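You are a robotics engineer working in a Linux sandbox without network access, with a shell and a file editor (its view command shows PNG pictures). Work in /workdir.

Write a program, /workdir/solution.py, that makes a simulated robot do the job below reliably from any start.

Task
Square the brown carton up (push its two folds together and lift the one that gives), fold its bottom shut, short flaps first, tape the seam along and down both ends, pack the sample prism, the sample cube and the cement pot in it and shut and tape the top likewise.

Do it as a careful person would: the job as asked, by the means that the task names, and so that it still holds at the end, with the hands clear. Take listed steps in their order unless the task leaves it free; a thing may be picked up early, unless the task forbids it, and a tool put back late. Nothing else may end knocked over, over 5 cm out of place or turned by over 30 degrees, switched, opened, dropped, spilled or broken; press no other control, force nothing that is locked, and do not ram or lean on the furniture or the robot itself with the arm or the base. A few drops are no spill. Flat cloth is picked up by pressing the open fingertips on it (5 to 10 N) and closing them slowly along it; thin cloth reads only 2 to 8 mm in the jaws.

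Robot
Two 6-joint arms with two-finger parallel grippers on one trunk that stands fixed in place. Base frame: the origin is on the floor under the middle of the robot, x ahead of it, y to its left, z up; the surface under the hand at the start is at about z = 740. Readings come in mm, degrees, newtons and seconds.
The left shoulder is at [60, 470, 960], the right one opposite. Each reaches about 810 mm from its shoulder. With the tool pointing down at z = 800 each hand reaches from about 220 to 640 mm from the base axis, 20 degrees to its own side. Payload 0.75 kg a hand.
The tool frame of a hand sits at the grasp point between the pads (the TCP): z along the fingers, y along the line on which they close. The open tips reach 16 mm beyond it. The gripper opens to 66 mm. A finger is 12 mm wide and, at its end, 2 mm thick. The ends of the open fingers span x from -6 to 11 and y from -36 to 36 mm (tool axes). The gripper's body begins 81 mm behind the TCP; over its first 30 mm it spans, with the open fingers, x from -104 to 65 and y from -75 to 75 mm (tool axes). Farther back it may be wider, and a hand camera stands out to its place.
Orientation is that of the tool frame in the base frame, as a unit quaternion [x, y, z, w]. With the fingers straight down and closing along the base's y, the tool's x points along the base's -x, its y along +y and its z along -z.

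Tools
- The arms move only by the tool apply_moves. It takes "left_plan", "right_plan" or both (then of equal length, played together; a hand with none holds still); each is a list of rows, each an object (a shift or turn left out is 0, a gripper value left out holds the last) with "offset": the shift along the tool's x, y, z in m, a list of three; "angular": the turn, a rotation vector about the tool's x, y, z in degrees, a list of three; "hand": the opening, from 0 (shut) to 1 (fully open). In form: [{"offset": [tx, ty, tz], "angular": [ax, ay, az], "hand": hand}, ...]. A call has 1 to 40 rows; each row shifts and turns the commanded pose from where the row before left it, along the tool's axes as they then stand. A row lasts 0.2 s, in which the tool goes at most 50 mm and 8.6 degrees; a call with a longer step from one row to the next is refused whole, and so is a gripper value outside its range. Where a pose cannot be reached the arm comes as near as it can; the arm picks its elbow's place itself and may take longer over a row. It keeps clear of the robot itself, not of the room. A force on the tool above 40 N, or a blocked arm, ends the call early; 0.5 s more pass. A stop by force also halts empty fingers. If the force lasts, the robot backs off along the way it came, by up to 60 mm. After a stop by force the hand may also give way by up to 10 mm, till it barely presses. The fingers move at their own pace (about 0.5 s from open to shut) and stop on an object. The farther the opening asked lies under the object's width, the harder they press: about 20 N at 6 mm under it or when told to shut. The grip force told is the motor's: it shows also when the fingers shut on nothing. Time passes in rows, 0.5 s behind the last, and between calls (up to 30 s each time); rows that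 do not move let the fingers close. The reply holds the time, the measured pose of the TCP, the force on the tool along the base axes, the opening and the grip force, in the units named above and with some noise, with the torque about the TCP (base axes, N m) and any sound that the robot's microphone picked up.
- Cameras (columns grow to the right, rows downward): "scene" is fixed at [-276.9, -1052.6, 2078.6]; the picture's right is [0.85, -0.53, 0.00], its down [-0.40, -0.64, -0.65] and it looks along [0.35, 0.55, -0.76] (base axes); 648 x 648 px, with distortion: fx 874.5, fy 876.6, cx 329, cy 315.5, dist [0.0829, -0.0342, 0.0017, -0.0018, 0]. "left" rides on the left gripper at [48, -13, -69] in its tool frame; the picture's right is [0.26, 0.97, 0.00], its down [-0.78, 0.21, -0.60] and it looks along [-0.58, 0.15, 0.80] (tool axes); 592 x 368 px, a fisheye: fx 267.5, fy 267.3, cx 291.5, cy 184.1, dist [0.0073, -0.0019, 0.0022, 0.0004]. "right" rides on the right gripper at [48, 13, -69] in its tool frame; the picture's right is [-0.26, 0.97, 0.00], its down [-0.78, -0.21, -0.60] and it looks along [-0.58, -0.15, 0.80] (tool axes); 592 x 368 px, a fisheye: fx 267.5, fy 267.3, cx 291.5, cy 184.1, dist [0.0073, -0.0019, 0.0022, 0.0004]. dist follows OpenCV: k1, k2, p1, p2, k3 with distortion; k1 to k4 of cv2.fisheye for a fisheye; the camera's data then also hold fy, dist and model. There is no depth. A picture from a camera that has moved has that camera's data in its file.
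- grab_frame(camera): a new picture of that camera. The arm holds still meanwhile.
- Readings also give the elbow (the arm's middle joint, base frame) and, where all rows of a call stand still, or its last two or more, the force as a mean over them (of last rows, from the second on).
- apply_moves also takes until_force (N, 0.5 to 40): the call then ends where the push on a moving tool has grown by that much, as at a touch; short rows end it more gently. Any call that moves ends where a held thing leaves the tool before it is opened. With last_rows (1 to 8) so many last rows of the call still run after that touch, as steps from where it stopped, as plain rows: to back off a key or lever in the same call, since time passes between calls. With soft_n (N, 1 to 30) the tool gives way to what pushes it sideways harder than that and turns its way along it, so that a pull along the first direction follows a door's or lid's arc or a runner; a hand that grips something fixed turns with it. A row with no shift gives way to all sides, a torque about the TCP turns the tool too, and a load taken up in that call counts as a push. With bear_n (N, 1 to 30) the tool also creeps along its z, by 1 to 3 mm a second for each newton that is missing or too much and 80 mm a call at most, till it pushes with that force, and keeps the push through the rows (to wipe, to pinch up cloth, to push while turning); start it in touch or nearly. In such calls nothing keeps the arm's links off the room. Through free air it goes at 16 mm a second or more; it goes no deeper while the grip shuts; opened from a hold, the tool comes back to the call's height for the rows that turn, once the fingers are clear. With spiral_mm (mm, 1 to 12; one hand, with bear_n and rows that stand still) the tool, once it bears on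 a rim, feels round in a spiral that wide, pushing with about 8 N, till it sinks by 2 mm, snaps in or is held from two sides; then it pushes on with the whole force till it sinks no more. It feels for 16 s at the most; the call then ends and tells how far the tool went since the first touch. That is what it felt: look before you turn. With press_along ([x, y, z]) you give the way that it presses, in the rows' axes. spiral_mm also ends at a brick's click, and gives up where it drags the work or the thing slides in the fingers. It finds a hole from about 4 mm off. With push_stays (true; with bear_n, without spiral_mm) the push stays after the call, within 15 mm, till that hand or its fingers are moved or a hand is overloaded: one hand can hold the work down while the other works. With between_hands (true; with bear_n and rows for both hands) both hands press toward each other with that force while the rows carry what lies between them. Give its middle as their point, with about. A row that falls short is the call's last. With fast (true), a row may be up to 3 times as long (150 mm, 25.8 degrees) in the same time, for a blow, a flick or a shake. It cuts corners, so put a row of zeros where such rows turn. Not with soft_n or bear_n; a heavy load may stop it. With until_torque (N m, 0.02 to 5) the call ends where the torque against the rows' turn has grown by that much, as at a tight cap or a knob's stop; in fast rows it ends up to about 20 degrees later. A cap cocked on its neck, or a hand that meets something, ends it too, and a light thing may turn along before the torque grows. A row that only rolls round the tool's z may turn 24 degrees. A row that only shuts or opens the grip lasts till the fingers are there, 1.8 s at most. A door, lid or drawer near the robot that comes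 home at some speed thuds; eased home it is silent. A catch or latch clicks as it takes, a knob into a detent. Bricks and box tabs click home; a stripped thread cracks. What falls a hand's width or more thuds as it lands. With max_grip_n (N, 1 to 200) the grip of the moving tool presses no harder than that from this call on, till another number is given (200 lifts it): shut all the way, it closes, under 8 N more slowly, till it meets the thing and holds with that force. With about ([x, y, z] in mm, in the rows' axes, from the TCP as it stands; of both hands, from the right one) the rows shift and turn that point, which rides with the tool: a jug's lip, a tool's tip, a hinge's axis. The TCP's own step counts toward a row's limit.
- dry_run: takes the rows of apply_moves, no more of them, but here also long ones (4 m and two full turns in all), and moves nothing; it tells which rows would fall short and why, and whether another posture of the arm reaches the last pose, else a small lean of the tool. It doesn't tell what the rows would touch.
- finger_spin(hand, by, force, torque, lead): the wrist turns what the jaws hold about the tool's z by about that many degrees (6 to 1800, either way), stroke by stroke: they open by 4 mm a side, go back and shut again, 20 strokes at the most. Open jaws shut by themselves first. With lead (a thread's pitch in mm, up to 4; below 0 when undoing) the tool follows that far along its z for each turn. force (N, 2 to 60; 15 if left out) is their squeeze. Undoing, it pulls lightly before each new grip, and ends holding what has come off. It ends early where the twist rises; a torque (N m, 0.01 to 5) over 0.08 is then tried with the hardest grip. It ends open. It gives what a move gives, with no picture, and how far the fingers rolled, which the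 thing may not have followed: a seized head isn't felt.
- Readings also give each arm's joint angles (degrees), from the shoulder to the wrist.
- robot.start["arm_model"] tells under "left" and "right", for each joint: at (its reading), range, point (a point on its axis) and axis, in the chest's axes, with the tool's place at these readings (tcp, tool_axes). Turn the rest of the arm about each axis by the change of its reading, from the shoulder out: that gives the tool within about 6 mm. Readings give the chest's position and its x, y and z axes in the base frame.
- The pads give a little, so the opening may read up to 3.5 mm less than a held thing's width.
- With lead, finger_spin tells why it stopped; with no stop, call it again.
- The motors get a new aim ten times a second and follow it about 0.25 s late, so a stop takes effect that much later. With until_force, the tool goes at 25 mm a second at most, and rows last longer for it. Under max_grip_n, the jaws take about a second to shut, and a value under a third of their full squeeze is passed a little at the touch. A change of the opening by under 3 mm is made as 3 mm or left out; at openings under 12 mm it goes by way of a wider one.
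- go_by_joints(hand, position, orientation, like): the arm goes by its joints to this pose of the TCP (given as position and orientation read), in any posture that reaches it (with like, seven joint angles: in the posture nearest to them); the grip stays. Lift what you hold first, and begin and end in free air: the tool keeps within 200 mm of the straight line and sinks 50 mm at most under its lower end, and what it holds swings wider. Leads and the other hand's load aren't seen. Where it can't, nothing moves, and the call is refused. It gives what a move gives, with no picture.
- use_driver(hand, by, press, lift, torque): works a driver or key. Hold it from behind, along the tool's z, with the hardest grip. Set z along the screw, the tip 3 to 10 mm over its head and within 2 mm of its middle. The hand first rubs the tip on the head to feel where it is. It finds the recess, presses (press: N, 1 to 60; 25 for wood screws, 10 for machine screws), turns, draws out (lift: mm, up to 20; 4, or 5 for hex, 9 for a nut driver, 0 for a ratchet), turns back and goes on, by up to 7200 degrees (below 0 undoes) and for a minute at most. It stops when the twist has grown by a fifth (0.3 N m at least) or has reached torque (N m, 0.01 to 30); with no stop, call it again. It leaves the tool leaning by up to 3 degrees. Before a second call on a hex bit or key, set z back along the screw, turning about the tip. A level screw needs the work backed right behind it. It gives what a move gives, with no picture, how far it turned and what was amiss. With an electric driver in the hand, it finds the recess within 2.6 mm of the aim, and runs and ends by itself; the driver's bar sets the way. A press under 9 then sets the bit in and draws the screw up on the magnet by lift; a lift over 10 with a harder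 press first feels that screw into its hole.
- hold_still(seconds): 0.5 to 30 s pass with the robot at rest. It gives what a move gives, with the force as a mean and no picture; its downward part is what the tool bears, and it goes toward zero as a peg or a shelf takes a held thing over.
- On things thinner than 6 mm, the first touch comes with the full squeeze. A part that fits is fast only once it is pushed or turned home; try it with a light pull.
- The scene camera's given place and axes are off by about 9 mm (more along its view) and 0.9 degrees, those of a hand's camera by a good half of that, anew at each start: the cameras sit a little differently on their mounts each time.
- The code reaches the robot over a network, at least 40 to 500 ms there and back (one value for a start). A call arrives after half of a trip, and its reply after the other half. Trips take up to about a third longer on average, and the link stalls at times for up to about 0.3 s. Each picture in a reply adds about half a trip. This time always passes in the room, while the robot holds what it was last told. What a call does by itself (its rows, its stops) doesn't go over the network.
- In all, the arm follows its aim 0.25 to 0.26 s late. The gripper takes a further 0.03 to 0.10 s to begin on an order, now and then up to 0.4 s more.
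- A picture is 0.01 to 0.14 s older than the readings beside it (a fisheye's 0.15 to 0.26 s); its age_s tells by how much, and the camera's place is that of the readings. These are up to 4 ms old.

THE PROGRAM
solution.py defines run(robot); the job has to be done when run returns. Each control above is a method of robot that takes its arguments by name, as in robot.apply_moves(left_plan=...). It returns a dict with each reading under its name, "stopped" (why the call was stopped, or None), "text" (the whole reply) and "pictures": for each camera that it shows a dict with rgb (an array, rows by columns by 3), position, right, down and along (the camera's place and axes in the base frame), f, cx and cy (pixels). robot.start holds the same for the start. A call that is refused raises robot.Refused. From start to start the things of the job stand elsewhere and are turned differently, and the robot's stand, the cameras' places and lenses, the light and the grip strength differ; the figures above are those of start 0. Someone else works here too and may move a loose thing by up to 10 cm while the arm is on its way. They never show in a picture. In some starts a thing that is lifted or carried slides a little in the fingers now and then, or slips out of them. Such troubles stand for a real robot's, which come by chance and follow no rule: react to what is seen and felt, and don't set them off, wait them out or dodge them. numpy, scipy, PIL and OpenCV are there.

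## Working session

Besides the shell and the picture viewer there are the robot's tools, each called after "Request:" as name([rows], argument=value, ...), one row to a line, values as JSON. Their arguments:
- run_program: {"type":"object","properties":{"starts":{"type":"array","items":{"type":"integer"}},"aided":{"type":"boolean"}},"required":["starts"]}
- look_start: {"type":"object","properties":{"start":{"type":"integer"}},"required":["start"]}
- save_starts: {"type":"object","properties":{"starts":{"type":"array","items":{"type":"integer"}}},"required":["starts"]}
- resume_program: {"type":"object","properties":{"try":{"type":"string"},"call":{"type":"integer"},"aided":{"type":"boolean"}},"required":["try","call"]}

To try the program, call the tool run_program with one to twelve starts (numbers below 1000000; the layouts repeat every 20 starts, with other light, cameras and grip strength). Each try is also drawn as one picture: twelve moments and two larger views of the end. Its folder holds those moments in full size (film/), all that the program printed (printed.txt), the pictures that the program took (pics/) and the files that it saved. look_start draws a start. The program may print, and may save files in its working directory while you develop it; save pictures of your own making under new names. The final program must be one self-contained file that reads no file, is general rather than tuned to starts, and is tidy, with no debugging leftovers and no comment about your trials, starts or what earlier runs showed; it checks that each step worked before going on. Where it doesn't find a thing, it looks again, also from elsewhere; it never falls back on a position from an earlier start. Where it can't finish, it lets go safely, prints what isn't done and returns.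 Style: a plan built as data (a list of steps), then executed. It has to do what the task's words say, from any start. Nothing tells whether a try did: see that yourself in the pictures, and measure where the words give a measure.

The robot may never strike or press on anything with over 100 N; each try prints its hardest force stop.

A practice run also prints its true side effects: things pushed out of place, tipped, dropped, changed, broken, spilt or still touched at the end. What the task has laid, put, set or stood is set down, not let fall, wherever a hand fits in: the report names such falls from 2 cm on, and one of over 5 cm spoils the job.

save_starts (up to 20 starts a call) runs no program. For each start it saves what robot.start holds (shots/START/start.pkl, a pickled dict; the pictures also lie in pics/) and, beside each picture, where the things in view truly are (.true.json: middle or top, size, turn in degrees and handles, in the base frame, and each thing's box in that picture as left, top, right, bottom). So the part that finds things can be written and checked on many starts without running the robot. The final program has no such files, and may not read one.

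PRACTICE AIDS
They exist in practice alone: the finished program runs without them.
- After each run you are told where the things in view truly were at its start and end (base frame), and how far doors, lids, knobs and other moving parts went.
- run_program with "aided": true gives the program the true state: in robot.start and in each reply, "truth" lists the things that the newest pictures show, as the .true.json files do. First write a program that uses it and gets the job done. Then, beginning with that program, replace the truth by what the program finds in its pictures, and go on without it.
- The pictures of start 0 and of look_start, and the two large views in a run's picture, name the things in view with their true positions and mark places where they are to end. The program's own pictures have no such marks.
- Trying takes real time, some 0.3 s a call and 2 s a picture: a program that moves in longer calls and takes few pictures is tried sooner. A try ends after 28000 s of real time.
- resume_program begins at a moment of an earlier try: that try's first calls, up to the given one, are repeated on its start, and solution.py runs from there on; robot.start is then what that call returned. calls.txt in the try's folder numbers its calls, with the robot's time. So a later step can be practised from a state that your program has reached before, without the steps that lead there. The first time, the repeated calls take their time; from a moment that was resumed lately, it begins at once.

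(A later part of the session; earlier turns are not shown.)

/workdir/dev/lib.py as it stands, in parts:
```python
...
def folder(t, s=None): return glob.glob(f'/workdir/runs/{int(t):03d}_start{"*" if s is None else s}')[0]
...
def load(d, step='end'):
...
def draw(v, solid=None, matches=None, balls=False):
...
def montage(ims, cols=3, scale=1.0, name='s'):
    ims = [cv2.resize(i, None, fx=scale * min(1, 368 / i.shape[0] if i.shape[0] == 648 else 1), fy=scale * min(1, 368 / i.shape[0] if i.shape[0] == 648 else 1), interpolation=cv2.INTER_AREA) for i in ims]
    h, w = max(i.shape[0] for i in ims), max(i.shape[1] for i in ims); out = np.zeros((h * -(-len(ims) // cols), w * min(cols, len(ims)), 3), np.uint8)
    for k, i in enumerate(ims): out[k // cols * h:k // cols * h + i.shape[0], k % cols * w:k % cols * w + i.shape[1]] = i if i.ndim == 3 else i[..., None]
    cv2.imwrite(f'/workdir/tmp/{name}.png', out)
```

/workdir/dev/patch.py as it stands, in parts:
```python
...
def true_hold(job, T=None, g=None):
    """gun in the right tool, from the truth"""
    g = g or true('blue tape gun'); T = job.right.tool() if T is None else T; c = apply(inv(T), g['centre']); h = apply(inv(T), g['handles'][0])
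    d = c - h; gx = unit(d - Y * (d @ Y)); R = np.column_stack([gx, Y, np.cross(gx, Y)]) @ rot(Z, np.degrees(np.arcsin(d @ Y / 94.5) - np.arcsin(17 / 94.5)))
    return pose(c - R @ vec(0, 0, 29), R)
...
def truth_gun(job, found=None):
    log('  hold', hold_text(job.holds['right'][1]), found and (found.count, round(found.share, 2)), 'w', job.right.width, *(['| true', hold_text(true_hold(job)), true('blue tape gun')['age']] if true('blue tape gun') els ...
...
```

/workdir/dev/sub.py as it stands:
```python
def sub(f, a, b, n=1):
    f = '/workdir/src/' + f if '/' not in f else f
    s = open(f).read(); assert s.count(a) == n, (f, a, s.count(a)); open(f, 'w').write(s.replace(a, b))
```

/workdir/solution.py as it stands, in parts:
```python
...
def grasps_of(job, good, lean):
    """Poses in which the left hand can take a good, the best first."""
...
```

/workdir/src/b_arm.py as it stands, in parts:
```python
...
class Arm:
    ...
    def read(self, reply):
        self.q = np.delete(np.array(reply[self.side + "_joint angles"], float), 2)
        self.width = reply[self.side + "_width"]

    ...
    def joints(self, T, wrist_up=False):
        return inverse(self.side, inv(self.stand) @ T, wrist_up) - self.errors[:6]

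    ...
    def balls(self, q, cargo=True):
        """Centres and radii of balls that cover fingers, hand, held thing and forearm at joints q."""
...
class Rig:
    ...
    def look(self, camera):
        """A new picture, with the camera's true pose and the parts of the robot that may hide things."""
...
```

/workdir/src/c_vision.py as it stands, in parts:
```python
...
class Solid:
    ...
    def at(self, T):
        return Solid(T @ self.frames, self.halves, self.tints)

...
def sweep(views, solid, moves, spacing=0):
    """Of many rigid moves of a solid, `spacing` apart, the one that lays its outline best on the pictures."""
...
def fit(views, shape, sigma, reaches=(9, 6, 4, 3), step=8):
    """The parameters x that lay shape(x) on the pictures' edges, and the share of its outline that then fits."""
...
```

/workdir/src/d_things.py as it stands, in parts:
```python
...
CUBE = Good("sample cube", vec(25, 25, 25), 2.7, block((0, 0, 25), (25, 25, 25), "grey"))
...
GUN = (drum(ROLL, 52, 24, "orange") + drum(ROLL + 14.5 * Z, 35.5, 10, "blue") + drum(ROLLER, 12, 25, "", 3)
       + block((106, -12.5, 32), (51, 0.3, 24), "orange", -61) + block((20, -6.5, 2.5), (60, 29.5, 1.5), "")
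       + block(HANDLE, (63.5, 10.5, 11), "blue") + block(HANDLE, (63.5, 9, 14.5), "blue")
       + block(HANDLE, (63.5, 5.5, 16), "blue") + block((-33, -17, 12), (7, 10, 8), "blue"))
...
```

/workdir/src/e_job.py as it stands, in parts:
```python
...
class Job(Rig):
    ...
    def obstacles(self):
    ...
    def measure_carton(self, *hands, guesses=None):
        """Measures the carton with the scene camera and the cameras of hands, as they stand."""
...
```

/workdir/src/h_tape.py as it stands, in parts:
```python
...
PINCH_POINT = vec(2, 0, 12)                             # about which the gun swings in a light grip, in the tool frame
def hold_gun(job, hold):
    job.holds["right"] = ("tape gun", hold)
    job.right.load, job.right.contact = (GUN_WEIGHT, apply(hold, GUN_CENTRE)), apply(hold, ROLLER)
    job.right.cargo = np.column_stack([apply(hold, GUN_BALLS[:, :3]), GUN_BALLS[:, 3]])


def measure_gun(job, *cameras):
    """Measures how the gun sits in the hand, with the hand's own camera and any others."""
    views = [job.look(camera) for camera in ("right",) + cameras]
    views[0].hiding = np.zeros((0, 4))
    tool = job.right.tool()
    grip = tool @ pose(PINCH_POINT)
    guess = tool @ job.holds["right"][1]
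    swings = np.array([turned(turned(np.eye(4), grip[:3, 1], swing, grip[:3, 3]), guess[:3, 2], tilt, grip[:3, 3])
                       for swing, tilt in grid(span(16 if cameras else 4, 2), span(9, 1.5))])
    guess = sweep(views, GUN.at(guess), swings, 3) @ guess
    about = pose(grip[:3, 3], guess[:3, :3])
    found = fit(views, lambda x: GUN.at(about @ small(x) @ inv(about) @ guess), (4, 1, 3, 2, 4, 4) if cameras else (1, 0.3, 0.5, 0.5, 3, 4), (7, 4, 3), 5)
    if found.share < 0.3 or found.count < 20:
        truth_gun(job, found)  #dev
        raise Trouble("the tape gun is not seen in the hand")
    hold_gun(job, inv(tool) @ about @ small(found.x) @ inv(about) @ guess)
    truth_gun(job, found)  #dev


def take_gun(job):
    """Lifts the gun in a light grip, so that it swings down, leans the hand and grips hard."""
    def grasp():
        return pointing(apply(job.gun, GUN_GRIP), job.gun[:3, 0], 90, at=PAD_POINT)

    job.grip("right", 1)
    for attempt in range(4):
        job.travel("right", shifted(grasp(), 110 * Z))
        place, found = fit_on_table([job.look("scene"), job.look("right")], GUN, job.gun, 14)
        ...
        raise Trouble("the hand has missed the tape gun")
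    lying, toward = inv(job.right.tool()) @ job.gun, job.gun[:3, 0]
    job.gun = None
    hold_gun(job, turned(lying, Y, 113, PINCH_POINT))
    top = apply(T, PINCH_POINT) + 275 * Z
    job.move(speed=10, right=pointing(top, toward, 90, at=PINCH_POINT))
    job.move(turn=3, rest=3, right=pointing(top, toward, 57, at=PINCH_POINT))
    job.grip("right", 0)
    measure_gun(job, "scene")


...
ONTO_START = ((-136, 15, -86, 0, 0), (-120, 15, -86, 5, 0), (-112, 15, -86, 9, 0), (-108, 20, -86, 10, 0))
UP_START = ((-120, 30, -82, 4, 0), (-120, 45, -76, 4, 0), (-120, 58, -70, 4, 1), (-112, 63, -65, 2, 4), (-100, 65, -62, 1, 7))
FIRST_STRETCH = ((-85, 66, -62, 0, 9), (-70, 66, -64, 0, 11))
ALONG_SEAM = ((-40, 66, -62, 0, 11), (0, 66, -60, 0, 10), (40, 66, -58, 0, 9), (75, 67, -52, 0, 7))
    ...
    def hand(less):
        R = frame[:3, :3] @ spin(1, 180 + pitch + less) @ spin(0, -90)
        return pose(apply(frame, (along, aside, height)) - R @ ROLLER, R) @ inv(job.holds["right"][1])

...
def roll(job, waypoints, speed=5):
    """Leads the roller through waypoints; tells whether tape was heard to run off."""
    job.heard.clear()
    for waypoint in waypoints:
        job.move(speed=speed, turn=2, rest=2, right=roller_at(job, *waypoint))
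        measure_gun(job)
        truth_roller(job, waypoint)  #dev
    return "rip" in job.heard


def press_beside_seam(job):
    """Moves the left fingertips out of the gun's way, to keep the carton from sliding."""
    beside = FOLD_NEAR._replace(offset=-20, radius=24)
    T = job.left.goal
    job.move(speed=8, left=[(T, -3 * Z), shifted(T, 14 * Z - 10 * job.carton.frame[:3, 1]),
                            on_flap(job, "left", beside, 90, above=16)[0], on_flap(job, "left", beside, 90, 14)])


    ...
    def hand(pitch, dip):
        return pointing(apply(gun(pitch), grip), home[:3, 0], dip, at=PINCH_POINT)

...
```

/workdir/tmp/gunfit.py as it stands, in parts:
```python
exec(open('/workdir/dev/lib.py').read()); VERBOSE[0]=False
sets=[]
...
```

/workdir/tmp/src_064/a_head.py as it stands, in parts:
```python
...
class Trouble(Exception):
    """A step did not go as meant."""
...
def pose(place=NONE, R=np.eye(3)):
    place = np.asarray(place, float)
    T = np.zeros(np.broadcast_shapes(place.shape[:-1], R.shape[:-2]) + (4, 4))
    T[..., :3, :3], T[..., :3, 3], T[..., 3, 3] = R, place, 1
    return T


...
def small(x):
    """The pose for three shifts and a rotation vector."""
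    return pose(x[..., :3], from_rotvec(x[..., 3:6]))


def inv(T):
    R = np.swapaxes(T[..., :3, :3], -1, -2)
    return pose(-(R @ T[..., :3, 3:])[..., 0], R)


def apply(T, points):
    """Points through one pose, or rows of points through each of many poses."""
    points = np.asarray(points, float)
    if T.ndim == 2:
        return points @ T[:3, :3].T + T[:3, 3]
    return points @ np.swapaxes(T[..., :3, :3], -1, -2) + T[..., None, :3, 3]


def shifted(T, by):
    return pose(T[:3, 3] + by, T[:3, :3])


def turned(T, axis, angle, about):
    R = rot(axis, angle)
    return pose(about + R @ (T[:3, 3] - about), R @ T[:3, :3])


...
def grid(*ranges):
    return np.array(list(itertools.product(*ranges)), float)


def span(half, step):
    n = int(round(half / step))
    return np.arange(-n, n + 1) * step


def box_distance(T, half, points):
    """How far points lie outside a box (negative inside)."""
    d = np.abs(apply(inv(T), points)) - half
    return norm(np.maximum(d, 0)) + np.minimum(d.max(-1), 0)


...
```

View /workdir/runs/070_start11/film.png

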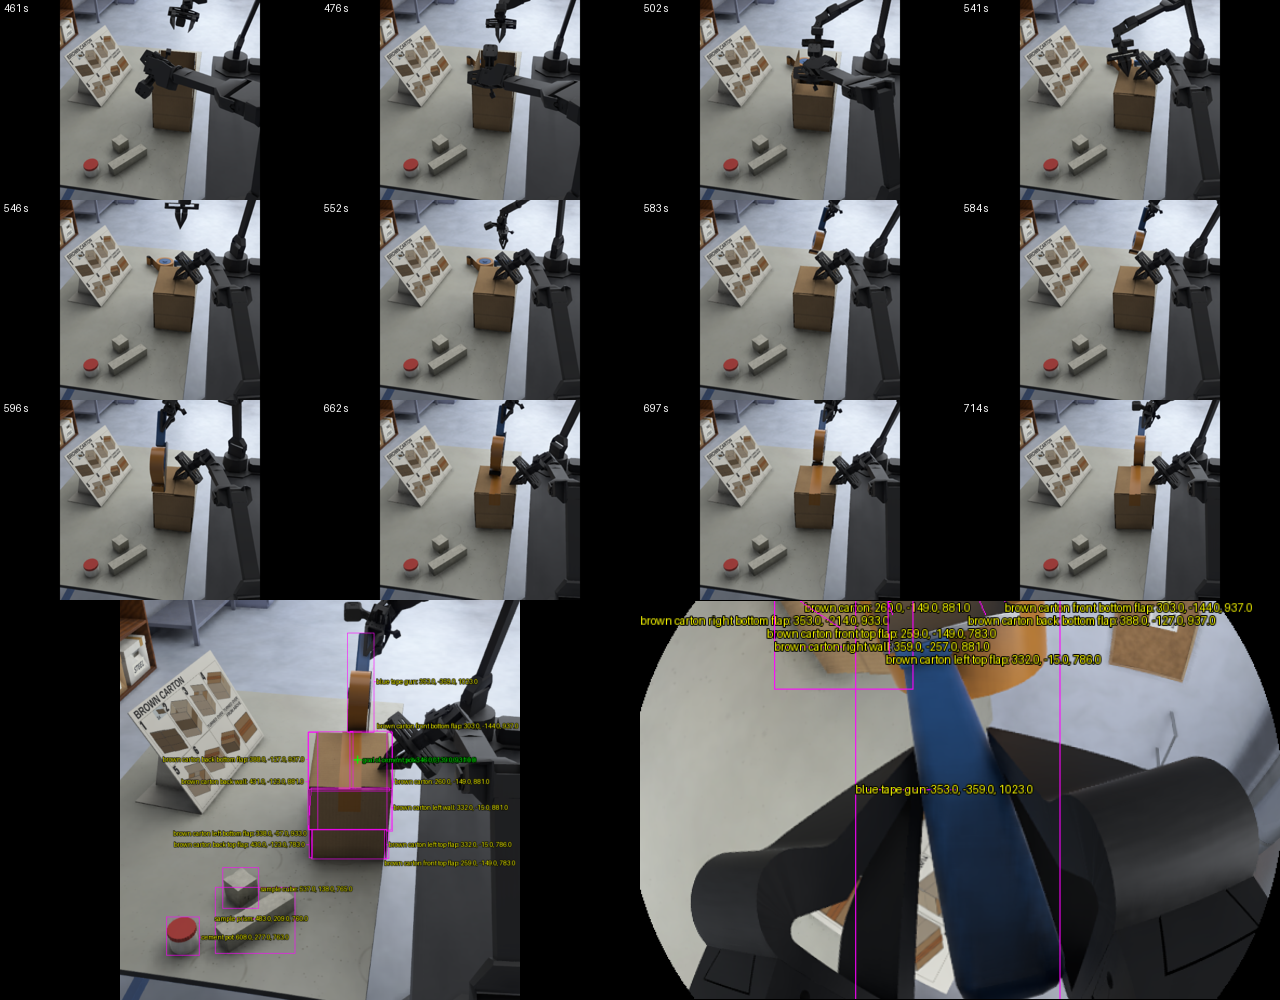

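```bash
cd /workdir; cat > /tmp/e.py <<'EOF'
import sys; sys.path.insert(0,'dev')
from sub import sub
s=open('src/h_tape.py').read()
a=s.index('def measure_gun('); b=s.index('def take_gun(')
s=s[:a]+'''def measure_gun(job):
    """Measures how the gun sits in the hand."""
    views = [job.look("right"), job.look("scene")]
    views[0].hiding = np.zeros((0, 4))
    tool = job.right.tool()
    grip, guess = apply(tool, PINCH_POINT), tool @ job.holds["right"][1]
    swings = np.array([turned(turned(np.eye(4), tool[:3, 1], swing, grip), guess[:3, 2], rock, grip)
                       for swing, rock in grid(span(16, 2), span(9, 1.5))])
    guess = sweep(views, GUN.at(guess), swings, 3) @ guess
    about = pose(grip, guess[:3, :3])
    found = fit(views, lambda x: GUN.at(about @ small(x) @ inv(about) @ guess), (4, 1, 3, 1, 4, 4), (7, 4, 3), 5)
    if found.share < 0.3 or found.count < 20:
        truth_gun(job, found)  #dev
        raise Trouble("the tape gun is not seen in the hand")
    hold_gun(job, inv(tool) @ about @ small(found.x) @ inv(about) @ guess)
    truth_gun(job, found)  #dev


def follow_gun(job):
    """Measures how far the gun has rocked between the fingers, as it does under load."""
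    view = job.look("right")
    if job.right.width < 12:
        raise Trouble("the tape gun has left the hand")
    view.hiding = np.zeros((0, 4))
    tool = job.right.tool()
    grip, guess = apply(tool, PINCH_POINT), tool @ job.holds["right"][1]
    rocks = np.array([turned(np.eye(4), guess[:3, 2], rock, grip) for rock in span(14, 1)])
    guess = sweep([view], GUN.at(guess), rocks, 2) @ guess
    found = fit([view], lambda x: GUN.at(turned(guess, guess[:3, 2], x[0], grip)), (4,), (7, 4, 3), 5)
    if found.share > 0.3 and found.count > 15:
        hold_gun(job, inv(tool) @ turned(guess, guess[:3, 2], found.x[0], grip))
    truth_gun(job, found)  #dev


'''+s[b:]
open('src/h_tape.py','w').write(s)
sub('src/h_tape.py','measure_gun(job, "scene")','measure_gun(job)',2)
sub('src/h_tape.py','''        measure_gun(job)
        truth_roller''','''        follow_gun(job)
        truth_roller''')
sub('src/h_tape.py','''UP_START = ((-120, 30, -82, 4, 0), (-120, 45, -76, 4, 0), (-120, 58, -70, 4, 1), (-112, 63, -65, 2, 4), (-100, 65, -62, 1, 7))''',
'''UP_START = ((-122, 30, -82, 4, 0), (-122, 45, -76, 4, 0), (-124, 60, -70, 3, -1), (-124, 71, -65, 2, -2), (-116, 73, -62, 3, 0),
            (-102, 69, -62, 3, 5))''')
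sub('src/h_tape.py','''    press_beside_seam(job)
    roll(job, ALONG_SEAM)
''','''    press_beside_seam(job)
    job.measure_carton("left")
    roll(job, ALONG_SEAM)
''')
sub('src/h_tape.py','''FIRST_STRETCH = ((-85, 66, -62, 0, 9), (-70, 66, -64, 0, 11))''','''FIRST_STRETCH = ((-85, 67, -62, 2, 9), (-70, 67, -64, 1, 11))''')
EOF
python3 /tmp/e.py; dev/build from 70 "tape bottom"
```

```text
runs/070_start11 call 371 tape bottom
```

Request:
resume_program(try="070_start11", call=371, aided=true)

```text
start 11: the program ran to its end; ended at 950 s after 240 calls; force stops 0; side effects: sp cube is still touched; picture: runs/071_start11/film.png
truly, at the start (base frame, mm): brown carton middle [428.0, -152.0, 742.0], turned -99.0 degrees; sample prism middle [659.0, 99.0, 760.0], turned 51.0 degrees; brown carton inside top [379.0, -144.0, 828.0], turned -99.0 degrees; sample cube middle [403.0, 93.0, 765.0], turned 10.0 degrees; cement pot middle [538.0, 189.0, 763.0], turned 44.0 degrees; brown carton left bottom flap middle [340.0, -102.0, 749.0], turned to 0.0 degrees (shut 90.0, open 0.0); brown carton front bottom flap middle [330.0, -136.0, 742.0], turned to 0.0 degrees (shut 90.0, open 0.0); brown carton back bottom flap middle [304.0, -304.0, 752.0], turned to 0.0 degrees (shut 90.0, open 0.0); brown carton left wall middle [434.0, -117.0, 749.0], turned to 2.0 degrees (shut 90.0, open 0.0); brown carton back wall middle [402.0, -320.0, 752.0], turned to 178.0 degrees (shut 90.0, open 0.0); brown carton left top flap middle [527.0, -132.0, 749.0], turned to 0.0 degrees (shut 90.0, open 0.0); brown carton front top flap middle [526.0, -167.0, 742.0], turned to 0.0 degrees (shut 90.0, open 0.0); brown carton back top flap middle [500.0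, -335.0, 752.0], turned to 0.0 degrees (shut 90.0, open 0.0)
truly, at the end (base frame, mm): brown carton middle [497.0, 53.0, 797.0], turned -9.0 degrees; sample prism middle [471.0, 35.0, 767.0], turned -9.0 degrees; brown carton inside top [483.0, -33.0, 748.0], turned -9.0 degrees; sample cube middle [381.0, 38.0, 1021.0], turned -51.0 degrees; cement pot middle [608.0, 277.0, 763.0], turned 36.0 degrees; brown carton left top flap middle [362.0, -12.0, 892.0], turned to -5.0 degrees (shut 90.0, open 0.0); brown carton front top flap middle [497.0, 54.0, 896.0], turned to -0.5 degrees (shut 90.0, open 0.0); brown carton back top flap middle [474.0, -120.0, 897.0], turned to -1.4 degrees (shut 90.0, open 0.0); brown carton left wall middle [366.0, -13.0, 798.0], turned to 88.0 degrees (shut 90.0, open 0.0); brown carton right top flap middle [606.0, -52.0, 893.0], turned to -0.0 degrees (shut 90.0, open 0.0); brown carton back wall middle [475.0, -119.0, 798.0], turned to 92.0 degrees (shut 90.0, open 0.0); brown carton left bottom flap middle [408.0, -19.0, 746.0], turned to 90.0 degrees (shut 90.0, open 0.0); brown carton front bottom flap middle [490.0, 10.0, 742.0], turned to 90.3 degrees (shut 90.0, open 0.0); brown carton back bottom flap middle [482.0, -77.0, 742.0], turned to 89.8 degrees (shut 90.0, open 0.0); brown carton right wall middle [606.0, -53.0, 798.0], turned to 88.0 degrees (shut 90.0, open 0.0); brown carton right bottom flap middle [563.0, -47.0, 746.0], turned to 90.1 degrees (shut 90.0, open 0.0)
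truly, parts that move: brown carton left bottom flap turns from 90 (shut) to 0 (open) degrees: 0 at the start, 0 to 159.1 on the way, 90 at the end; brown carton front bottom flap turns from 90 (shut) to 0 (open) degrees: 0 at the start, -0.9 to 90.3 on the way, 90.3 at the end; brown carton back bottom flap turns from 90 (shut) to 0 (open) degrees: 0 at the start, -1.1 to 90.3 on the way, 89.8 at the end; brown carton left wall turns from 90 (shut) to 0 (open) degrees: 2 at the start, 2 to 88.2 on the way, 88 at the end; brown carton back wall turns from 90 (shut) to 0 (open) degrees: 178 at the start, 91.8 to 178 on the way, 92 at the end; brown carton left top flap turns from 90 (shut) to 0 (open) degrees: 0 at the start, -8.7 to 0 on the way, -5 at the end; brown carton front top flap turns from 90 (shut) to 0 (open) degrees: 0 at the start, -1.5 to 2.9 on the way, -0.5 at the end; brown carton back top flap turns from 90 (shut) to 0 (open) degrees: 0 at the start, -1.4 to 1.6 on the way, -1.4 at the end
(tuple(targets))
    ~~~~~~~~~~~~~~~~~~~~~~^^^^^^^^^^^^^^^^
  File "solution.py", line 1186, in look_round_carton
    return self.measure_carton(*sides, guesses=guesses)
           ~~~~~~~~~~~~~~~~~~~^^^^^^^^^^^^^^^^^^^^^^^^^
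  File "solution.py", line 1177, in measure_carton
    raise Trouble("the carton is not to be seen as expected")
<run_path>.Trouble: the carton is not to be seen as expected
```

```bash
cd /workdir; dev/lg 71 | grep -v candidate | grep -v "  hold \|'heard': 'rip" | sed "s/'rip', //g" | cut -c1-215 | grep -v '^ *File\|^    '
```

```text
[371] ===== tape bottom clock 0 cpu 0
[379]   roll (-156, 70, -68, 0, 0) at [-152.   -1.   71.] pitch -68 true [-157.   -1.   72.] [] cent [256.0, -129.0, 881.0] yaw -87.0 tilt 90 87 90
[382]   roll (-156, 40, -78, 0, 0) at [-154.    0.   40.] pitch -74 true [-160.   -1.   42.] [] cent [256.0, -129.0, 881.0] yaw -87.0 tilt 90 87 90
[385]   roll (-156, 15, -86, 0, 0) at [-156.    2.   18.] pitch -76 true [-162.    0.   19.] [] cent [256.0, -129.0, 881.0] yaw -87.0 tilt 90 87 90
[388]   roll (-136, 15, -86, 0, 0) at [-136.    2.   19.] pitch -79 true [-142.    1.   20.] [] cent [256.0, -129.0, 881.0] yaw -87.0 tilt 90 87 90
[391]   roll (-120, 15, -86, 5, 0) at [-133.    2.   15.] pitch -77 true [-137.    1.   16.] [] cent [256.0, -129.0, 881.0] yaw -87.0 tilt 90 87 90
[394]   roll (-112, 15, -86, 9, 0) at [-112.   -2.   11.] pitch -80 true [-137.   -0.   12.] ['rip'] cent [254.0, -131.0, 881.0] yaw -87.0 tilt 90 87 90
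[397]   roll (-122, 30, -82, 4, 0) at [-122.    3.   29.] pitch -77 true [-137.    3.   29.] ['rip'] cent [254.0, -131.0, 881.0] yaw -87.0 tilt 90 87 90
[400]   roll (-122, 45, -76, 4, 0) at [-121.   -1.   42.] pitch -76 true [-137.    1.   42.] ['rip'] cent [254.0, -131.0, 881.0] yaw -87.0 tilt 90 87 90
[403]   roll (-124, 60, -70, 3, -1) at [-125.    6.   61.] pitch -69 true [-133.    8.   60.] ['rip'] cent [254.0, -131.0, 881.0] yaw -87.0 tilt 90 87 90
[406]   roll (-124, 71, -65, 2, -2) at [-100.    8.   74.] pitch -70 true [-110.    1.   72.] ['rip'] cent [254.0, -131.0, 881.0] yaw -87.0 tilt 90 87 90
[409]   roll (-116, 73, -62, 3, 0) at [-106.   10.   73.] pitch -63 true [-116.    4.   73.] ['rip'] cent [254.0, -131.0, 881.0] yaw -87.0 tilt 90 87 90
[412]   roll (-102, 69, -62, 3, 5) at [-95.   8.  70.] pitch -62 true [-105.    1.   69.] ['rip'] cent [254.0, -131.0, 881.0] yaw -87.0 tilt 90 89 90
[415]   roll (-85, 67, -62, 2, 9) at [-94.   5.  70.] pitch -59 true [-102.   -1.   68.] ['rip'] cent [254.0, -131.0, 881.0] yaw -87.0 tilt 90 89 90
[418]   roll (-70, 67, -64, 1, 11) at [-77.   1.  69.] pitch -61 true [-86.  -2.  69.] ['rip'] cent [254.0, -131.0, 881.0] yaw -87.0 tilt 90 90 90
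[422]   carton bottom up [ 344.38 -133.4 ] -87.25 shear 85.87 [90 90 90 90] (18, 'l', 140, 0.89) front wall [ 258. -131.  882.] | true cent [256.0, -131.0, 881.0] yaw -87.0 tilt 90 87.8 90 90 90 90
[425]   roll (-40, 66, -62, 0, 11) at [-47.  -0.  69.] pitch -61 true [-54.  -1.  68.] ['rip'] cent [257.0, -131.0, 881.0] yaw -87.0 tilt 90 90 90
[428]   roll (0, 66, -60, 0, 10) at [-7.  0. 69.] pitch -59 true [-15.  -2.  68.] ['rip'] cent [257.0, -131.0, 881.0] yaw -87.0 tilt 90 90 90
[431]   roll (40, 66, -58, 0, 9) at [33.  1. 69.] pitch -57 true [26. -2. 68.] ['rip'] cent [257.0, -131.0, 881.0] yaw -87.0 tilt 90 90 90
[434]   roll (75, 67, -52, 0, 7) at [71. -0. 68.] pitch -51 true [64. -2. 68.] ['rip'] cent [257.0, -131.0, 881.0] yaw -87.0 tilt 90 90 90
[437]   roll (100, 70, -45, 0, 4) at [103.  -1.  69.] pitch -46 true [96. -2. 69.] ['rip'] cent [257.0, -131.0, 881.0] yaw -87.0 tilt 90 90 90
[440]   roll (112, 70, -38, 0, 4) at [114.   1.  68.] pitch -39 true [108.   1.  69.] ['rip'] cent [257.0, -131.0, 881.0] yaw -87.0 tilt 90 90 90
[443]   roll (124, 69, -35, 0, 3) at [162.   1.  38.] pitch -47 true [152.   4.  38.] ['rip'] cent [257.0, -131.0, 881.0] yaw -87.0 tilt 90 90 90
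[446]   roll (132, 67, -35, 0, 2) at [137.  -0.  63.] pitch -36 true [129.   3.  63.] ['rip'] cent [257.0, -131.0, 881.0] yaw -87.0 tilt 90 90 90
[449]   roll (139, 62, -35, 0, 1) at [140.  -0.  61.] pitch -35 true [132.   4.  61.] ['rip'] cent [257.0, -132.0, 881.0] yaw -87.0 tilt 90 90 90
[452]   roll (141, 54, -35, 0, 0) at [143.   3.  53.] pitch -35 true [133.   6.  54.] ['rip'] cent [257.0, -132.0, 881.0] yaw -87.0 tilt 90 90 90
[455]   roll (137, 52, -35, -3, 0) at [142.   3.  47.] pitch -36 true [134.   8.  46.] ['rip'] cent [257.0, -132.0, 881.0] yaw -87.0 tilt 90 90 90
[458]   roll (133, 52, -35, -5, 0) at [141.   5.  46.] pitch -36 true [132.  12.  47.] ['rip'] cent [259.0, -131.0, 881.0] yaw -86.0 tilt 90 90 90
[461]   roll (131, 52, -35, -6, 0) at [140.   7.  46.] pitch -36 true [131.  13.  46.] ['rip'] cent [260.0, -131.0, 881.0] yaw -86.0 tilt 90 90 90
[464]   roll (131, 44, -35, -6, 0) at [139.   8.  40.] pitch -36 true [131.  12.  41.] ['rip'] cent [261.0, -131.0, 881.0] yaw -86.0 tilt 90 90 90
[467]   roll (131, 32, -35, -6, 0) at [139.   8.  28.] pitch -36 true [132.  13.  27.] ['rip'] cent [261.0, -131.0, 881.0] yaw -86.0 tilt 90 90 90
[470]   roll (131, 18, -35, -6, 0) at [139.   8.  12.] pitch -36 true [130.  15.  13.] ['rip'] cent [261.0, -131.0, 881.0] yaw -86.0 tilt 90 90 90
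[473]   roll (131, 4, -35, -6, 0) at [139.   9.   1.] pitch -36 true [130.  15.   1.] ['rip'] cent [261.0, -131.0, 881.0] yaw -86.0 tilt 90 90 90
[476]   roll (134, 4, -42, -3, 0) at [139.   6.   1.] pitch -43 true [131.  12.  -0.] [] cent [261.0, -131.0, 881.0] yaw -86.0 tilt 90 90 90
[477]   ! {'heard': 'snap'}
[479]   roll (134, 4, -50, -3, 0) at [140.   6.   3.] pitch -51 true [131.  12.   2.] ['snap'] cent [261.0, -131.0, 881.0] yaw -86.0 tilt 90 90 89
[482]   roll (134, 4, -57, -3, 0) at [143.   7.   3.] pitch -58 true [136.  11.   1.] ['snap'] cent [261.0, -131.0, 881.0] yaw -86.0 tilt 90 90 89
[485]   roll (170, 0, -50, 0, 0) at [170.   2.  -0.] pitch -50 true [162.   6.  -1.] ['snap'] cent [261.0, -131.0, 881.0] yaw -86.0 tilt 90 90 89
[488]   roll (300, 12, -50, 0, 0) at [298.   1.  13.] pitch -50 true [290.   8.  12.] ['snap'] cent [261.0, -131.0, 881.0] yaw -85.0 tilt 90 90 89
[489] ===== gun back clock 750 cpu 8
[500]   seen blue tape gun [ 436.88 -587.3 ] 9.52 (259, 0.75) | true cent [437.0, -581.0, 769.0] yaw 10.0 tilt 0
[500] ===== turn upright clock 777 cpu 9
[513]   carton bottom up [ 349.25 -135.16] -85.83 shear 86.04 [90 90 90 90] (18, 'lr', 149, 0.8) front wall [ 263. -136.  882.] | true cent [261.0, -131.0, 881.0] yaw -85.0 tilt 90 87.9 90 90 89 90
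[519]   carton bottom up [ 348.56 -129.87] -85.69 shear 85.95 [90 90 90 90] (18, 'lr', 108, 0.75) front wall [ 262. -130.  882.] | true cent [261.0, -131.0, 881.0] yaw -85.0 tilt 90 OLD1 87.9 90 90 89 90
[520]   pinched [ -8.68 122.24   1.19] [  10.73 -125.39   -1.32]
[522]   turned [ -0.16 122.17  29.14] [  -1.89 -126.62   27.03]
[533]   carton upright [341.78 -80.07] -90.85 shear 93.16 [1 2 0 0] (18, 'lr', 153, 0.89) front wall [428. -77. 798.] | true cent [428.0, -72.0, 797.0] yaw -90.0 tilt 90 88.0 0 0 1 0
[533] ===== pack prism clock 832 cpu 11
[540]   seen sample prism [488.37 202.65] 50.62 (40, 0.78) | true cent [483.0, 209.0, 760.0] yaw 51.0 tilt 0
[547]   held sample prism [489.95 202.56 839.39] width 39.8 | true cent [485.0, 208.0, 839.0] yaw 51.0 tilt 0
[552]   carton upright [341.69 -77.18] -90.3 shear 92.58 [ 2  1 -1  0] (18, 'l', 116, 0.73) front wall [428. -74. 798.] | true cent [428.0, -72.0, 797.0] yaw -90.0 tilt 90 88.0 0 0 1 0
[565]   seen sample prism [375.03 -48.73] -76.13 (17, 0.32) | true cent [388.0, -46.0, 767.0] yaw -88.0 tilt 0
[565] ===== pack cube clock 891 cpu 11
[569]   seen sample cube [536.19 143.38] 56.63 (8, 0.22) | true cent [537.0, 138.0, 765.0] yaw 56.0 tilt 0
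[585]   seen sample cube [542.3  131.89] 55.68 None | true cent [537.0, 138.0, 765.0] yaw 56.0 tilt 0
[588]   seen sample cube [541.53 132.25] 54.88 (35, 0.62) | true cent [537.0, 138.0, 765.0] yaw 56.0 tilt 0
[598]   held sample cube [540.6  133.59 842.19] width 49.7 | true cent [537.0, 140.0, 842.0] yaw 56.0 tilt 0
[603]   carton upright [340.26 -71.9 ] -88.02 shear 91.94 [ 2  1 -1  0] (18, 'l', 2, 0.01) front wall [427. -66. 798.] | true cent [497.0, 53.0, 797.0] yaw -9.0 tilt 90 88.0 0 0 -1 -5
[603]   carton upright [472.28  -2.68] -104.43 shear 94.56 [ 4  0 -2  0] (130, 'l', 86, 0.49) front wall [558. -18. 798.] | true cent [497.0, 53.0, 797.0] yaw -9.0 tilt 90 88.0 0 0 -1 -5
[607]   carton upright [340.58 -89.56] -95.08 shear 95.09 [2 0 0 0] (18, 'l', 14, 0.07) front wall [427. -90. 798.] | true cent [497.0, 53.0, 797.0] yaw -9.0 tilt 90 88.0 0 0 -1 -5
[607]   carton upright [451.84 -58.6 ] -96.93 shear 93.33 [ 3  0 -4 -1] (130, 'l', 43, 0.21) front wall [538. -64. 798.] | true cent [497.0, 53.0, 797.0] yaw -9.0 tilt 90 88.0 0 0 -1 -5
[611]   carton upright [335.24 -76.01] -87.05 shear 94.73 [2 1 0 0] (18, 'l', 5, 0.03) front wall [421. -65. 798.] | true cent [497.0, 53.0, 797.0] yaw -9.0 tilt 90 88.0 0 0 -1 -5
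[611]   carton upright [453.19 -63.76] -90.59 shear 90.27 [ 2  1 -5 -4] (130, 'l', 49, 0.25) front wall [540. -64. 798.] | true cent [497.0, 53.0, 797.0] yaw -9.0 tilt 90 88.0 0 0 -1 -5
[611] Traceback (most recent call last):
<run_path>.Trouble: the carton is not to be seen as expected

During handling of the above exception, another exception occurred:

Traceback (most recent call last):
<run_path>.Trouble: the carton is not to be seen as expected

[611] end clock 949 cpu 16
```

View /workdir/runs/071_start11/film.png

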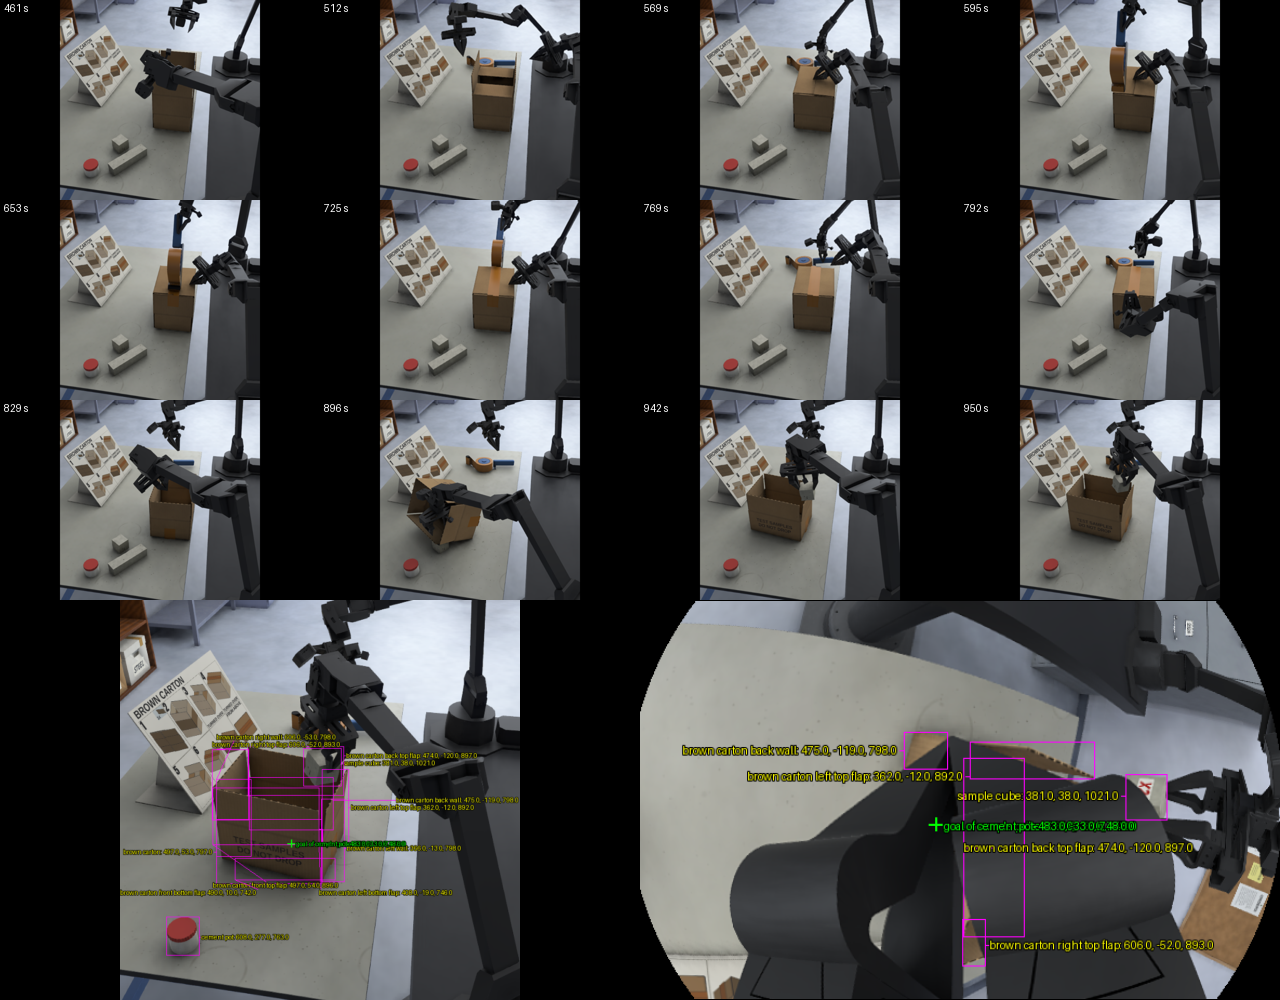

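```bash
cd /workdir; cat dev/lib.py | head -50; dev/lg 71 | grep "  hold " | sed 's/grip \[[^]]*\] roller \[[^]]*\]//g' | cut -c1-150 | awk 'NR<=22 || NR%3==0'; sed -n '562,572p' runs/071_start11/calls.txt | cut -c1-150
```

```text
"""exec this: the program's names, plus loaders for the views of a try"""
import glob, os, json, pickle
exec(''.join(open(f).read() for f in sorted(glob.glob('/workdir/src/[a-z]_*.py'))) + open('/workdir/dev/patch.py').read())
def log(*a): print(*[round(float(x), 2) if isinstance(x, (float, np.floating)) else x for x in a]) if VERBOSE[0] else None
VERBOSE = [True]
def folder(t, s=None): return glob.glob(f'/workdir/runs/{int(t):03d}_start{"*" if s is None else s}')[0]
class NoRobot:
    class Refused(Exception): pass
    start = pickle.load(open('/workdir/shots/0/start.pkl', 'rb'))
def load(d, step='end'):
    D = pickle.load(open(d + '/dev.pkl', 'rb')); job = Job(NoRobot)
    restore(job, pickle.loads([s for s in D['states'] if s[0].startswith(step)][-1][2]))
    files = sorted(glob.glob(d + '/pics/*.png'), key=lambda f: int(os.path.basename(f).split('_')[0]))
    files = files[len(files) - len(D['views']):]; views = []
    for e, f in zip(D['views'], files):
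        assert e['camera'] in os.path.basename(f), (e['camera'], f)
        v = View.__new__(View); vars(v).update(e); v.tints = {}; v.rgb = cv2.imread(f)[:, :, ::-1].copy(); views.append(v)
    return job, views
def draw(v, solid=None, matches=None, balls=False):
    im = v.rgb[:, :, ::-1].copy()
    if solid is not None:
        for p in outline_in(v, solid, 5).uv: cv2.circle(im, tuple(np.round(p * 4).astype(int)), 3, (0, 255, 0), -1, cv2.LINE_AA, 2)
    if matches is not None:
        for p in matches.uv: cv2.circle(im, tuple(np.round(p).astype(int)), 1, (0, 0, 255), -1)
    if balls:
        g = grid(range(6, im.shape[1], 8), range(6, im.shape[0], 8)); s = v.sees(v.T[:3, 3] + v.rays(g) * 1500)
        for p in g[~s]: cv2.circle(im, tuple(p.astype(int)), 1, (255, 0, 255), -1)
    cv2.putText(im, f'{v.n} {v.camera[0]}', (4, 16), 0, .5, (0, 255, 255), 1)
    return im
def montage(ims, cols=3, scale=1.0, name='s'):
    ims = [cv2.resize(i, None, fx=scale * min(1, 368 / i.shape[0] if i.shape[0] == 648 else 1), fy=scale * min(1, 368 / i.shape[0] if i.shape[0] == 648 else 1), interpolation=cv2.INTER_AREA) for i in ims]
    h, w = max(i.shape[0] for i in ims), max(i.shape[1] for i in ims); out = np.zeros((h * -(-len(ims) // cols), w * min(cols, len(ims)), 3), np.uint8)
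    for k, i in enumerate(ims): out[k // cols * h:k // cols * h + i.shape[0], k % cols * w:k % cols * w + i.shape[1]] = i if i.ndim == 3 else i[..., None]
    cv2.imwrite(f'/workdir/tmp/{name}.png', out)
[376]   hold pivot 19.9 inplane -0.3 twist 0.7  (212, 0.76) w 21.8 | true pivot 19.9 inplane -0.1 twist 0.0  0
[379]   hold pivot 19.9 inplane -0.5 twist 0.7  (83, 0.93) w 21.8 | true pivot 19.8 inplane 0.1 twist 0.0  0
[382]   hold pivot 19.9 inplane -0.5 twist 0.7  (67, 0.76) w 21.8 | true pivot 20.0 inplane 0.2 twist 0.0  0
[385]   hold pivot 19.9 inplane -0.5 twist 0.7  (68, 0.76) w 21.8 | true pivot 19.7 inplane -0.2 twist 0.0  0
[388]   hold pivot 19.9 inplane -0.4 twist 0.7  (66, 0.74) w 21.8 | true pivot 19.8 inplane 0.3 twist 0.0  0
[391]   hold pivot 19.9 inplane 3.9 twist 0.7  (38, 0.45) w 22.1 | true pivot 20.0 inplane 4.1 twist 0.0  0
[394]   hold pivot 19.9 inplane 3.9 twist 0.7  (21, 0.24) w 25.6 | true pivot 19.5 inplane 8.9 twist 0.0  0
[397]   hold pivot 19.9 inplane 3.9 twist 0.7  (22, 0.26) w 22.9 | true pivot 19.6 inplane 6.6 twist 0.0  0
[400]   hold pivot 19.9 inplane 3.9 twist 0.7  (21, 0.25) w 22.9 | true pivot 19.1 inplane 6.9 twist 0.0  0
[403]   hold pivot 20.0 inplane 5.2 twist 0.7  (39, 0.48) w 22.7 | true pivot 19.3 inplane 6.2 twist 0.0  0
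[406]   hold pivot 19.9 inplane -0.2 twist 0.7  (52, 0.58) w 21.8 | true pivot 21.6 inplane 1.2 twist 0.0  0
[409]   hold pivot 19.9 inplane -0.3 twist 0.7  (56, 0.62) w 21.8 | true pivot 21.4 inplane 1.2 twist 0.0  0
[412]   hold pivot 19.9 inplane -0.1 twist 0.7  (59, 0.64) w 21.8 | true pivot 21.8 inplane 1.1 twist 0.0  0
[415]   hold pivot 19.9 inplane 3.2 twist 0.7  (43, 0.49) w 22.1 | true pivot 21.5 inplane 3.9 twist 0.0  0
[418]   hold pivot 20.0 inplane 5.7 twist 0.7  (46, 0.54) w 22.7 | true pivot 20.7 inplane 6.8 twist 0.0  0
[425]   hold pivot 20.0 inplane 5.8 twist 0.7  (47, 0.54) w 22.9 | true pivot 20.4 inplane 6.4 twist 0.0  0
[428]   hold pivot 20.0 inplane 5.8 twist 0.7  (47, 0.54) w 22.9 | true pivot 20.6 inplane 6.7 twist 0.0  0
[431]   hold pivot 20.0 inplane 5.9 twist 0.7  (47, 0.54) w 22.9 | true pivot 20.9 inplane 6.6 twist 0.0  0
[434]   hold pivot 20.0 inplane 6.1 twist 0.7  (50, 0.57) w 22.9 | true pivot 21.0 inplane 6.4 twist 0.0  0
[437]   hold pivot 20.0 inplane 5.8 twist 0.7  (51, 0.59) w 22.7 | true pivot 20.8 inplane 6.5 twist 0.0  0
[440]   hold pivot 20.0 inplane 5.6 twist 0.7  (48, 0.55) w 22.7 | true pivot 20.6 inplane 6.3 twist 0.0  0
[443]   hold pivot 19.8 inplane -5.2 twist 0.7  (53, 0.54) w 22.3 | true pivot 19.8 inplane -4.0 twist 0.0  0
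[449]   hold pivot 19.8 inplane -5.2 twist 0.7  (53, 0.51) w 22.3 | true pivot 19.4 inplane -4.2 twist 0.0  0
[458]   hold pivot 19.8 inplane -6.9 twist 0.7  (59, 0.57) w 22.9 | true pivot 18.8 inplane -5.9 twist 0.0  0
[467]   hold pivot 19.8 inplane -6.9 twist 0.7  (56, 0.55) w 22.9 | true pivot 19.3 inplane -6.5 twist 0.0  0
[476]   hold pivot 19.8 inplane -6.9 twist 0.7  (64, 0.63) w 22.9 | true pivot 19.1 inplane -6.2 twist 0.0  0
[485]   hold pivot 19.8 inplane -6.8 twist 0.7  (51, 0.49) w 22.7 | true pivot 19.3 inplane -5.9 twist 0.0  0
562 884.7 s apply_moves
563 889.9 s apply_moves
564 891.0 s hold_still
565 891.3 s grab_frame
566 892.9 s apply_moves
567 894.4 s go_by_joints
568 895.6 s hold_still
569 895.8 s grab_frame
570 896.1 s grab_frame
571 897.8 s go_by_joints
572 899.0 s hold_still
```

```bash
cd /workdir; cat > /tmp/t.py <<'EOF'
exec(open('/workdir/dev/lib.py').read())
for t in (70,71):
    job, views = load(folder(t), 'tape bottom')
    H0 = job.holds['right'][1]
    vs = [v for v in views if v.step=='tape bottom' and v.camera=='right']
    for sig in ((1,1.5,.5,3,2,6),(1,2,1,5,3,6),(.1,2,.1,.1,.1,6),(.1,.1,.1,4,.1,6)):
        out=[]
        for v in vs:
            v.hiding=np.zeros((0,4)); tool=v.tools['right']; grip=apply(tool,PINCH_POINT); guess=tool@H0
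            rocks=span(12,1.5); best=None
            mv=np.array([turned(np.eye(4), guess[:3,2], r, grip) for r in rocks])
            g=sweep([v],GUN.at(guess),mv,2)@guess
            about=pose(grip,g[:3,:3])
            f=fit([v],lambda x:GUN.at(about@small(x)@inv(about)@g),sig,(9,6,4,3),5)
            H=inv(tool)@about@small(f.x)@inv(about)@g
            Ht=true_hold(job,tool,v.truth['blue tape gun'])
            out.append((np.degrees(np.arcsin(H[1,0])),np.degrees(np.arcsin(Ht[1,0])),f.share,f.count))
        out=np.array(out); e=out[:,0]-out[:,1]
        print(t,sig,'err mean %.2f sd %.2f max %.2f'%(e.mean(),e.std(),np.abs(e-e.mean()).max()),'share min %.2f mean %.2f'%(out[:,2].min(),out[:,2].mean()), 'count min',out[:,3].min())
        if sig[0]==1 and sig[1]==1.5: print(np.round(e,1))
ims=[draw(v,GUN.at(v.tools['right']@H0)) for v in vs[5:23:4]+vs[-3:-2]]
montage(ims,3,.7)
job, views = load(folder(71), 'pack cube')
arm=job.left; T=grasps_of(job,CUBE,10); arm.width=66
q=arm.joints(shifted(T,-65*T[:3,2]))
for name,box in job.obstacles().items():
    c,r=arm.balls(np.linspace(arm.aim,q,8)); print(name,np.round((box_distance(*box,c)-r).min(-1)))
print(arm.aim,q)
EOF
python3 /tmp/t.py
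```

```text
70 (1, 1.5, 0.5, 3, 2, 6) err mean 0.07 sd 0.61 max 1.05 share min 0.59 mean 0.76 count min 55.0
[-0.8 -0.4 -0.3 -0.6 -0.2  0.2  0.1  0.1  0.1 -0.1  0.8  0.9  0.7  0.8  0.9  0.8  0.9  0.3  0.4  0.2  0.9  0.9 -0.5 -0.5 -0.7 -0.3 -0.7 -1.  -0.6 -0.3]
70 (1, 2, 1, 5, 3, 6) err mean 0.15 sd 0.67 max 1.12 share min 0.57 mean 0.77 count min 53.0
70 (0.1, 2, 0.1, 0.1, 0.1, 6) err mean -0.61 sd 0.33 max 0.66 share min 0.25 mean 0.51 count min 23.0
70 (0.1, 0.1, 0.1, 4, 0.1, 6) err mean -0.65 sd 0.33 max 1.01 share min 0.49 mean 0.65 count min 41.0
71 (1, 1.5, 0.5, 3, 2, 6) err mean -0.20 sd 0.45 max 0.93 share min 0.61 mean 0.79 count min 56.0
[-0.2 -0.6 -0.8 -0.3 -0.6  0.2  0.2 -0.1 -0.2  0.4 -0.5 -0.8 -0.5  0.4  0.3  0.5  0.4  0.6  0.7  0.3  0.5 -0.5 -0.1 -0.4 -0.7 -0.3 -0.6 -0.8 -0.6 -0.1 -0.7 -0.6 -0.3 -0.8 -0.1 -0.5 -0.4]
71 (1, 2, 1, 5, 3, 6) err mean -0.17 sd 0.51 max 1.09 share min 0.62 mean 0.80 count min 57.0
71 (0.1, 2, 0.1, 0.1, 0.1, 6) err mean -0.75 sd 0.36 max 0.92 share min 0.24 mean 0.55 count min 22.0
71 (0.1, 0.1, 0.1, 4, 0.1, 6) err mean -0.72 sd 0.30 max 0.52 share min 0.36 mean 0.64 count min 30.0
platform [187. 190. 199. 212. 229. 242. 245. 248.]
table [238. 216. 193. 172. 151. 130. 110.  91.]
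beyond [179. 144. 109.  82.  57.  33.   1. -24.]
cement pot [415. 371. 325. 279. 233. 187. 143.  99.]
sample cube [296. 252. 207. 164. 124.  89.  64.  42.]
carton [ 38.  16.  -6. -20. -22. -13.  21.  56.]
gun [497. 494. 495. 502. 515. 535. 564. 594.]
[ 64.71  43.46  35.13 -17.69  87.21 -28.66] [34.08 44.88 60.97  0.88 66.1  -1.45]
```

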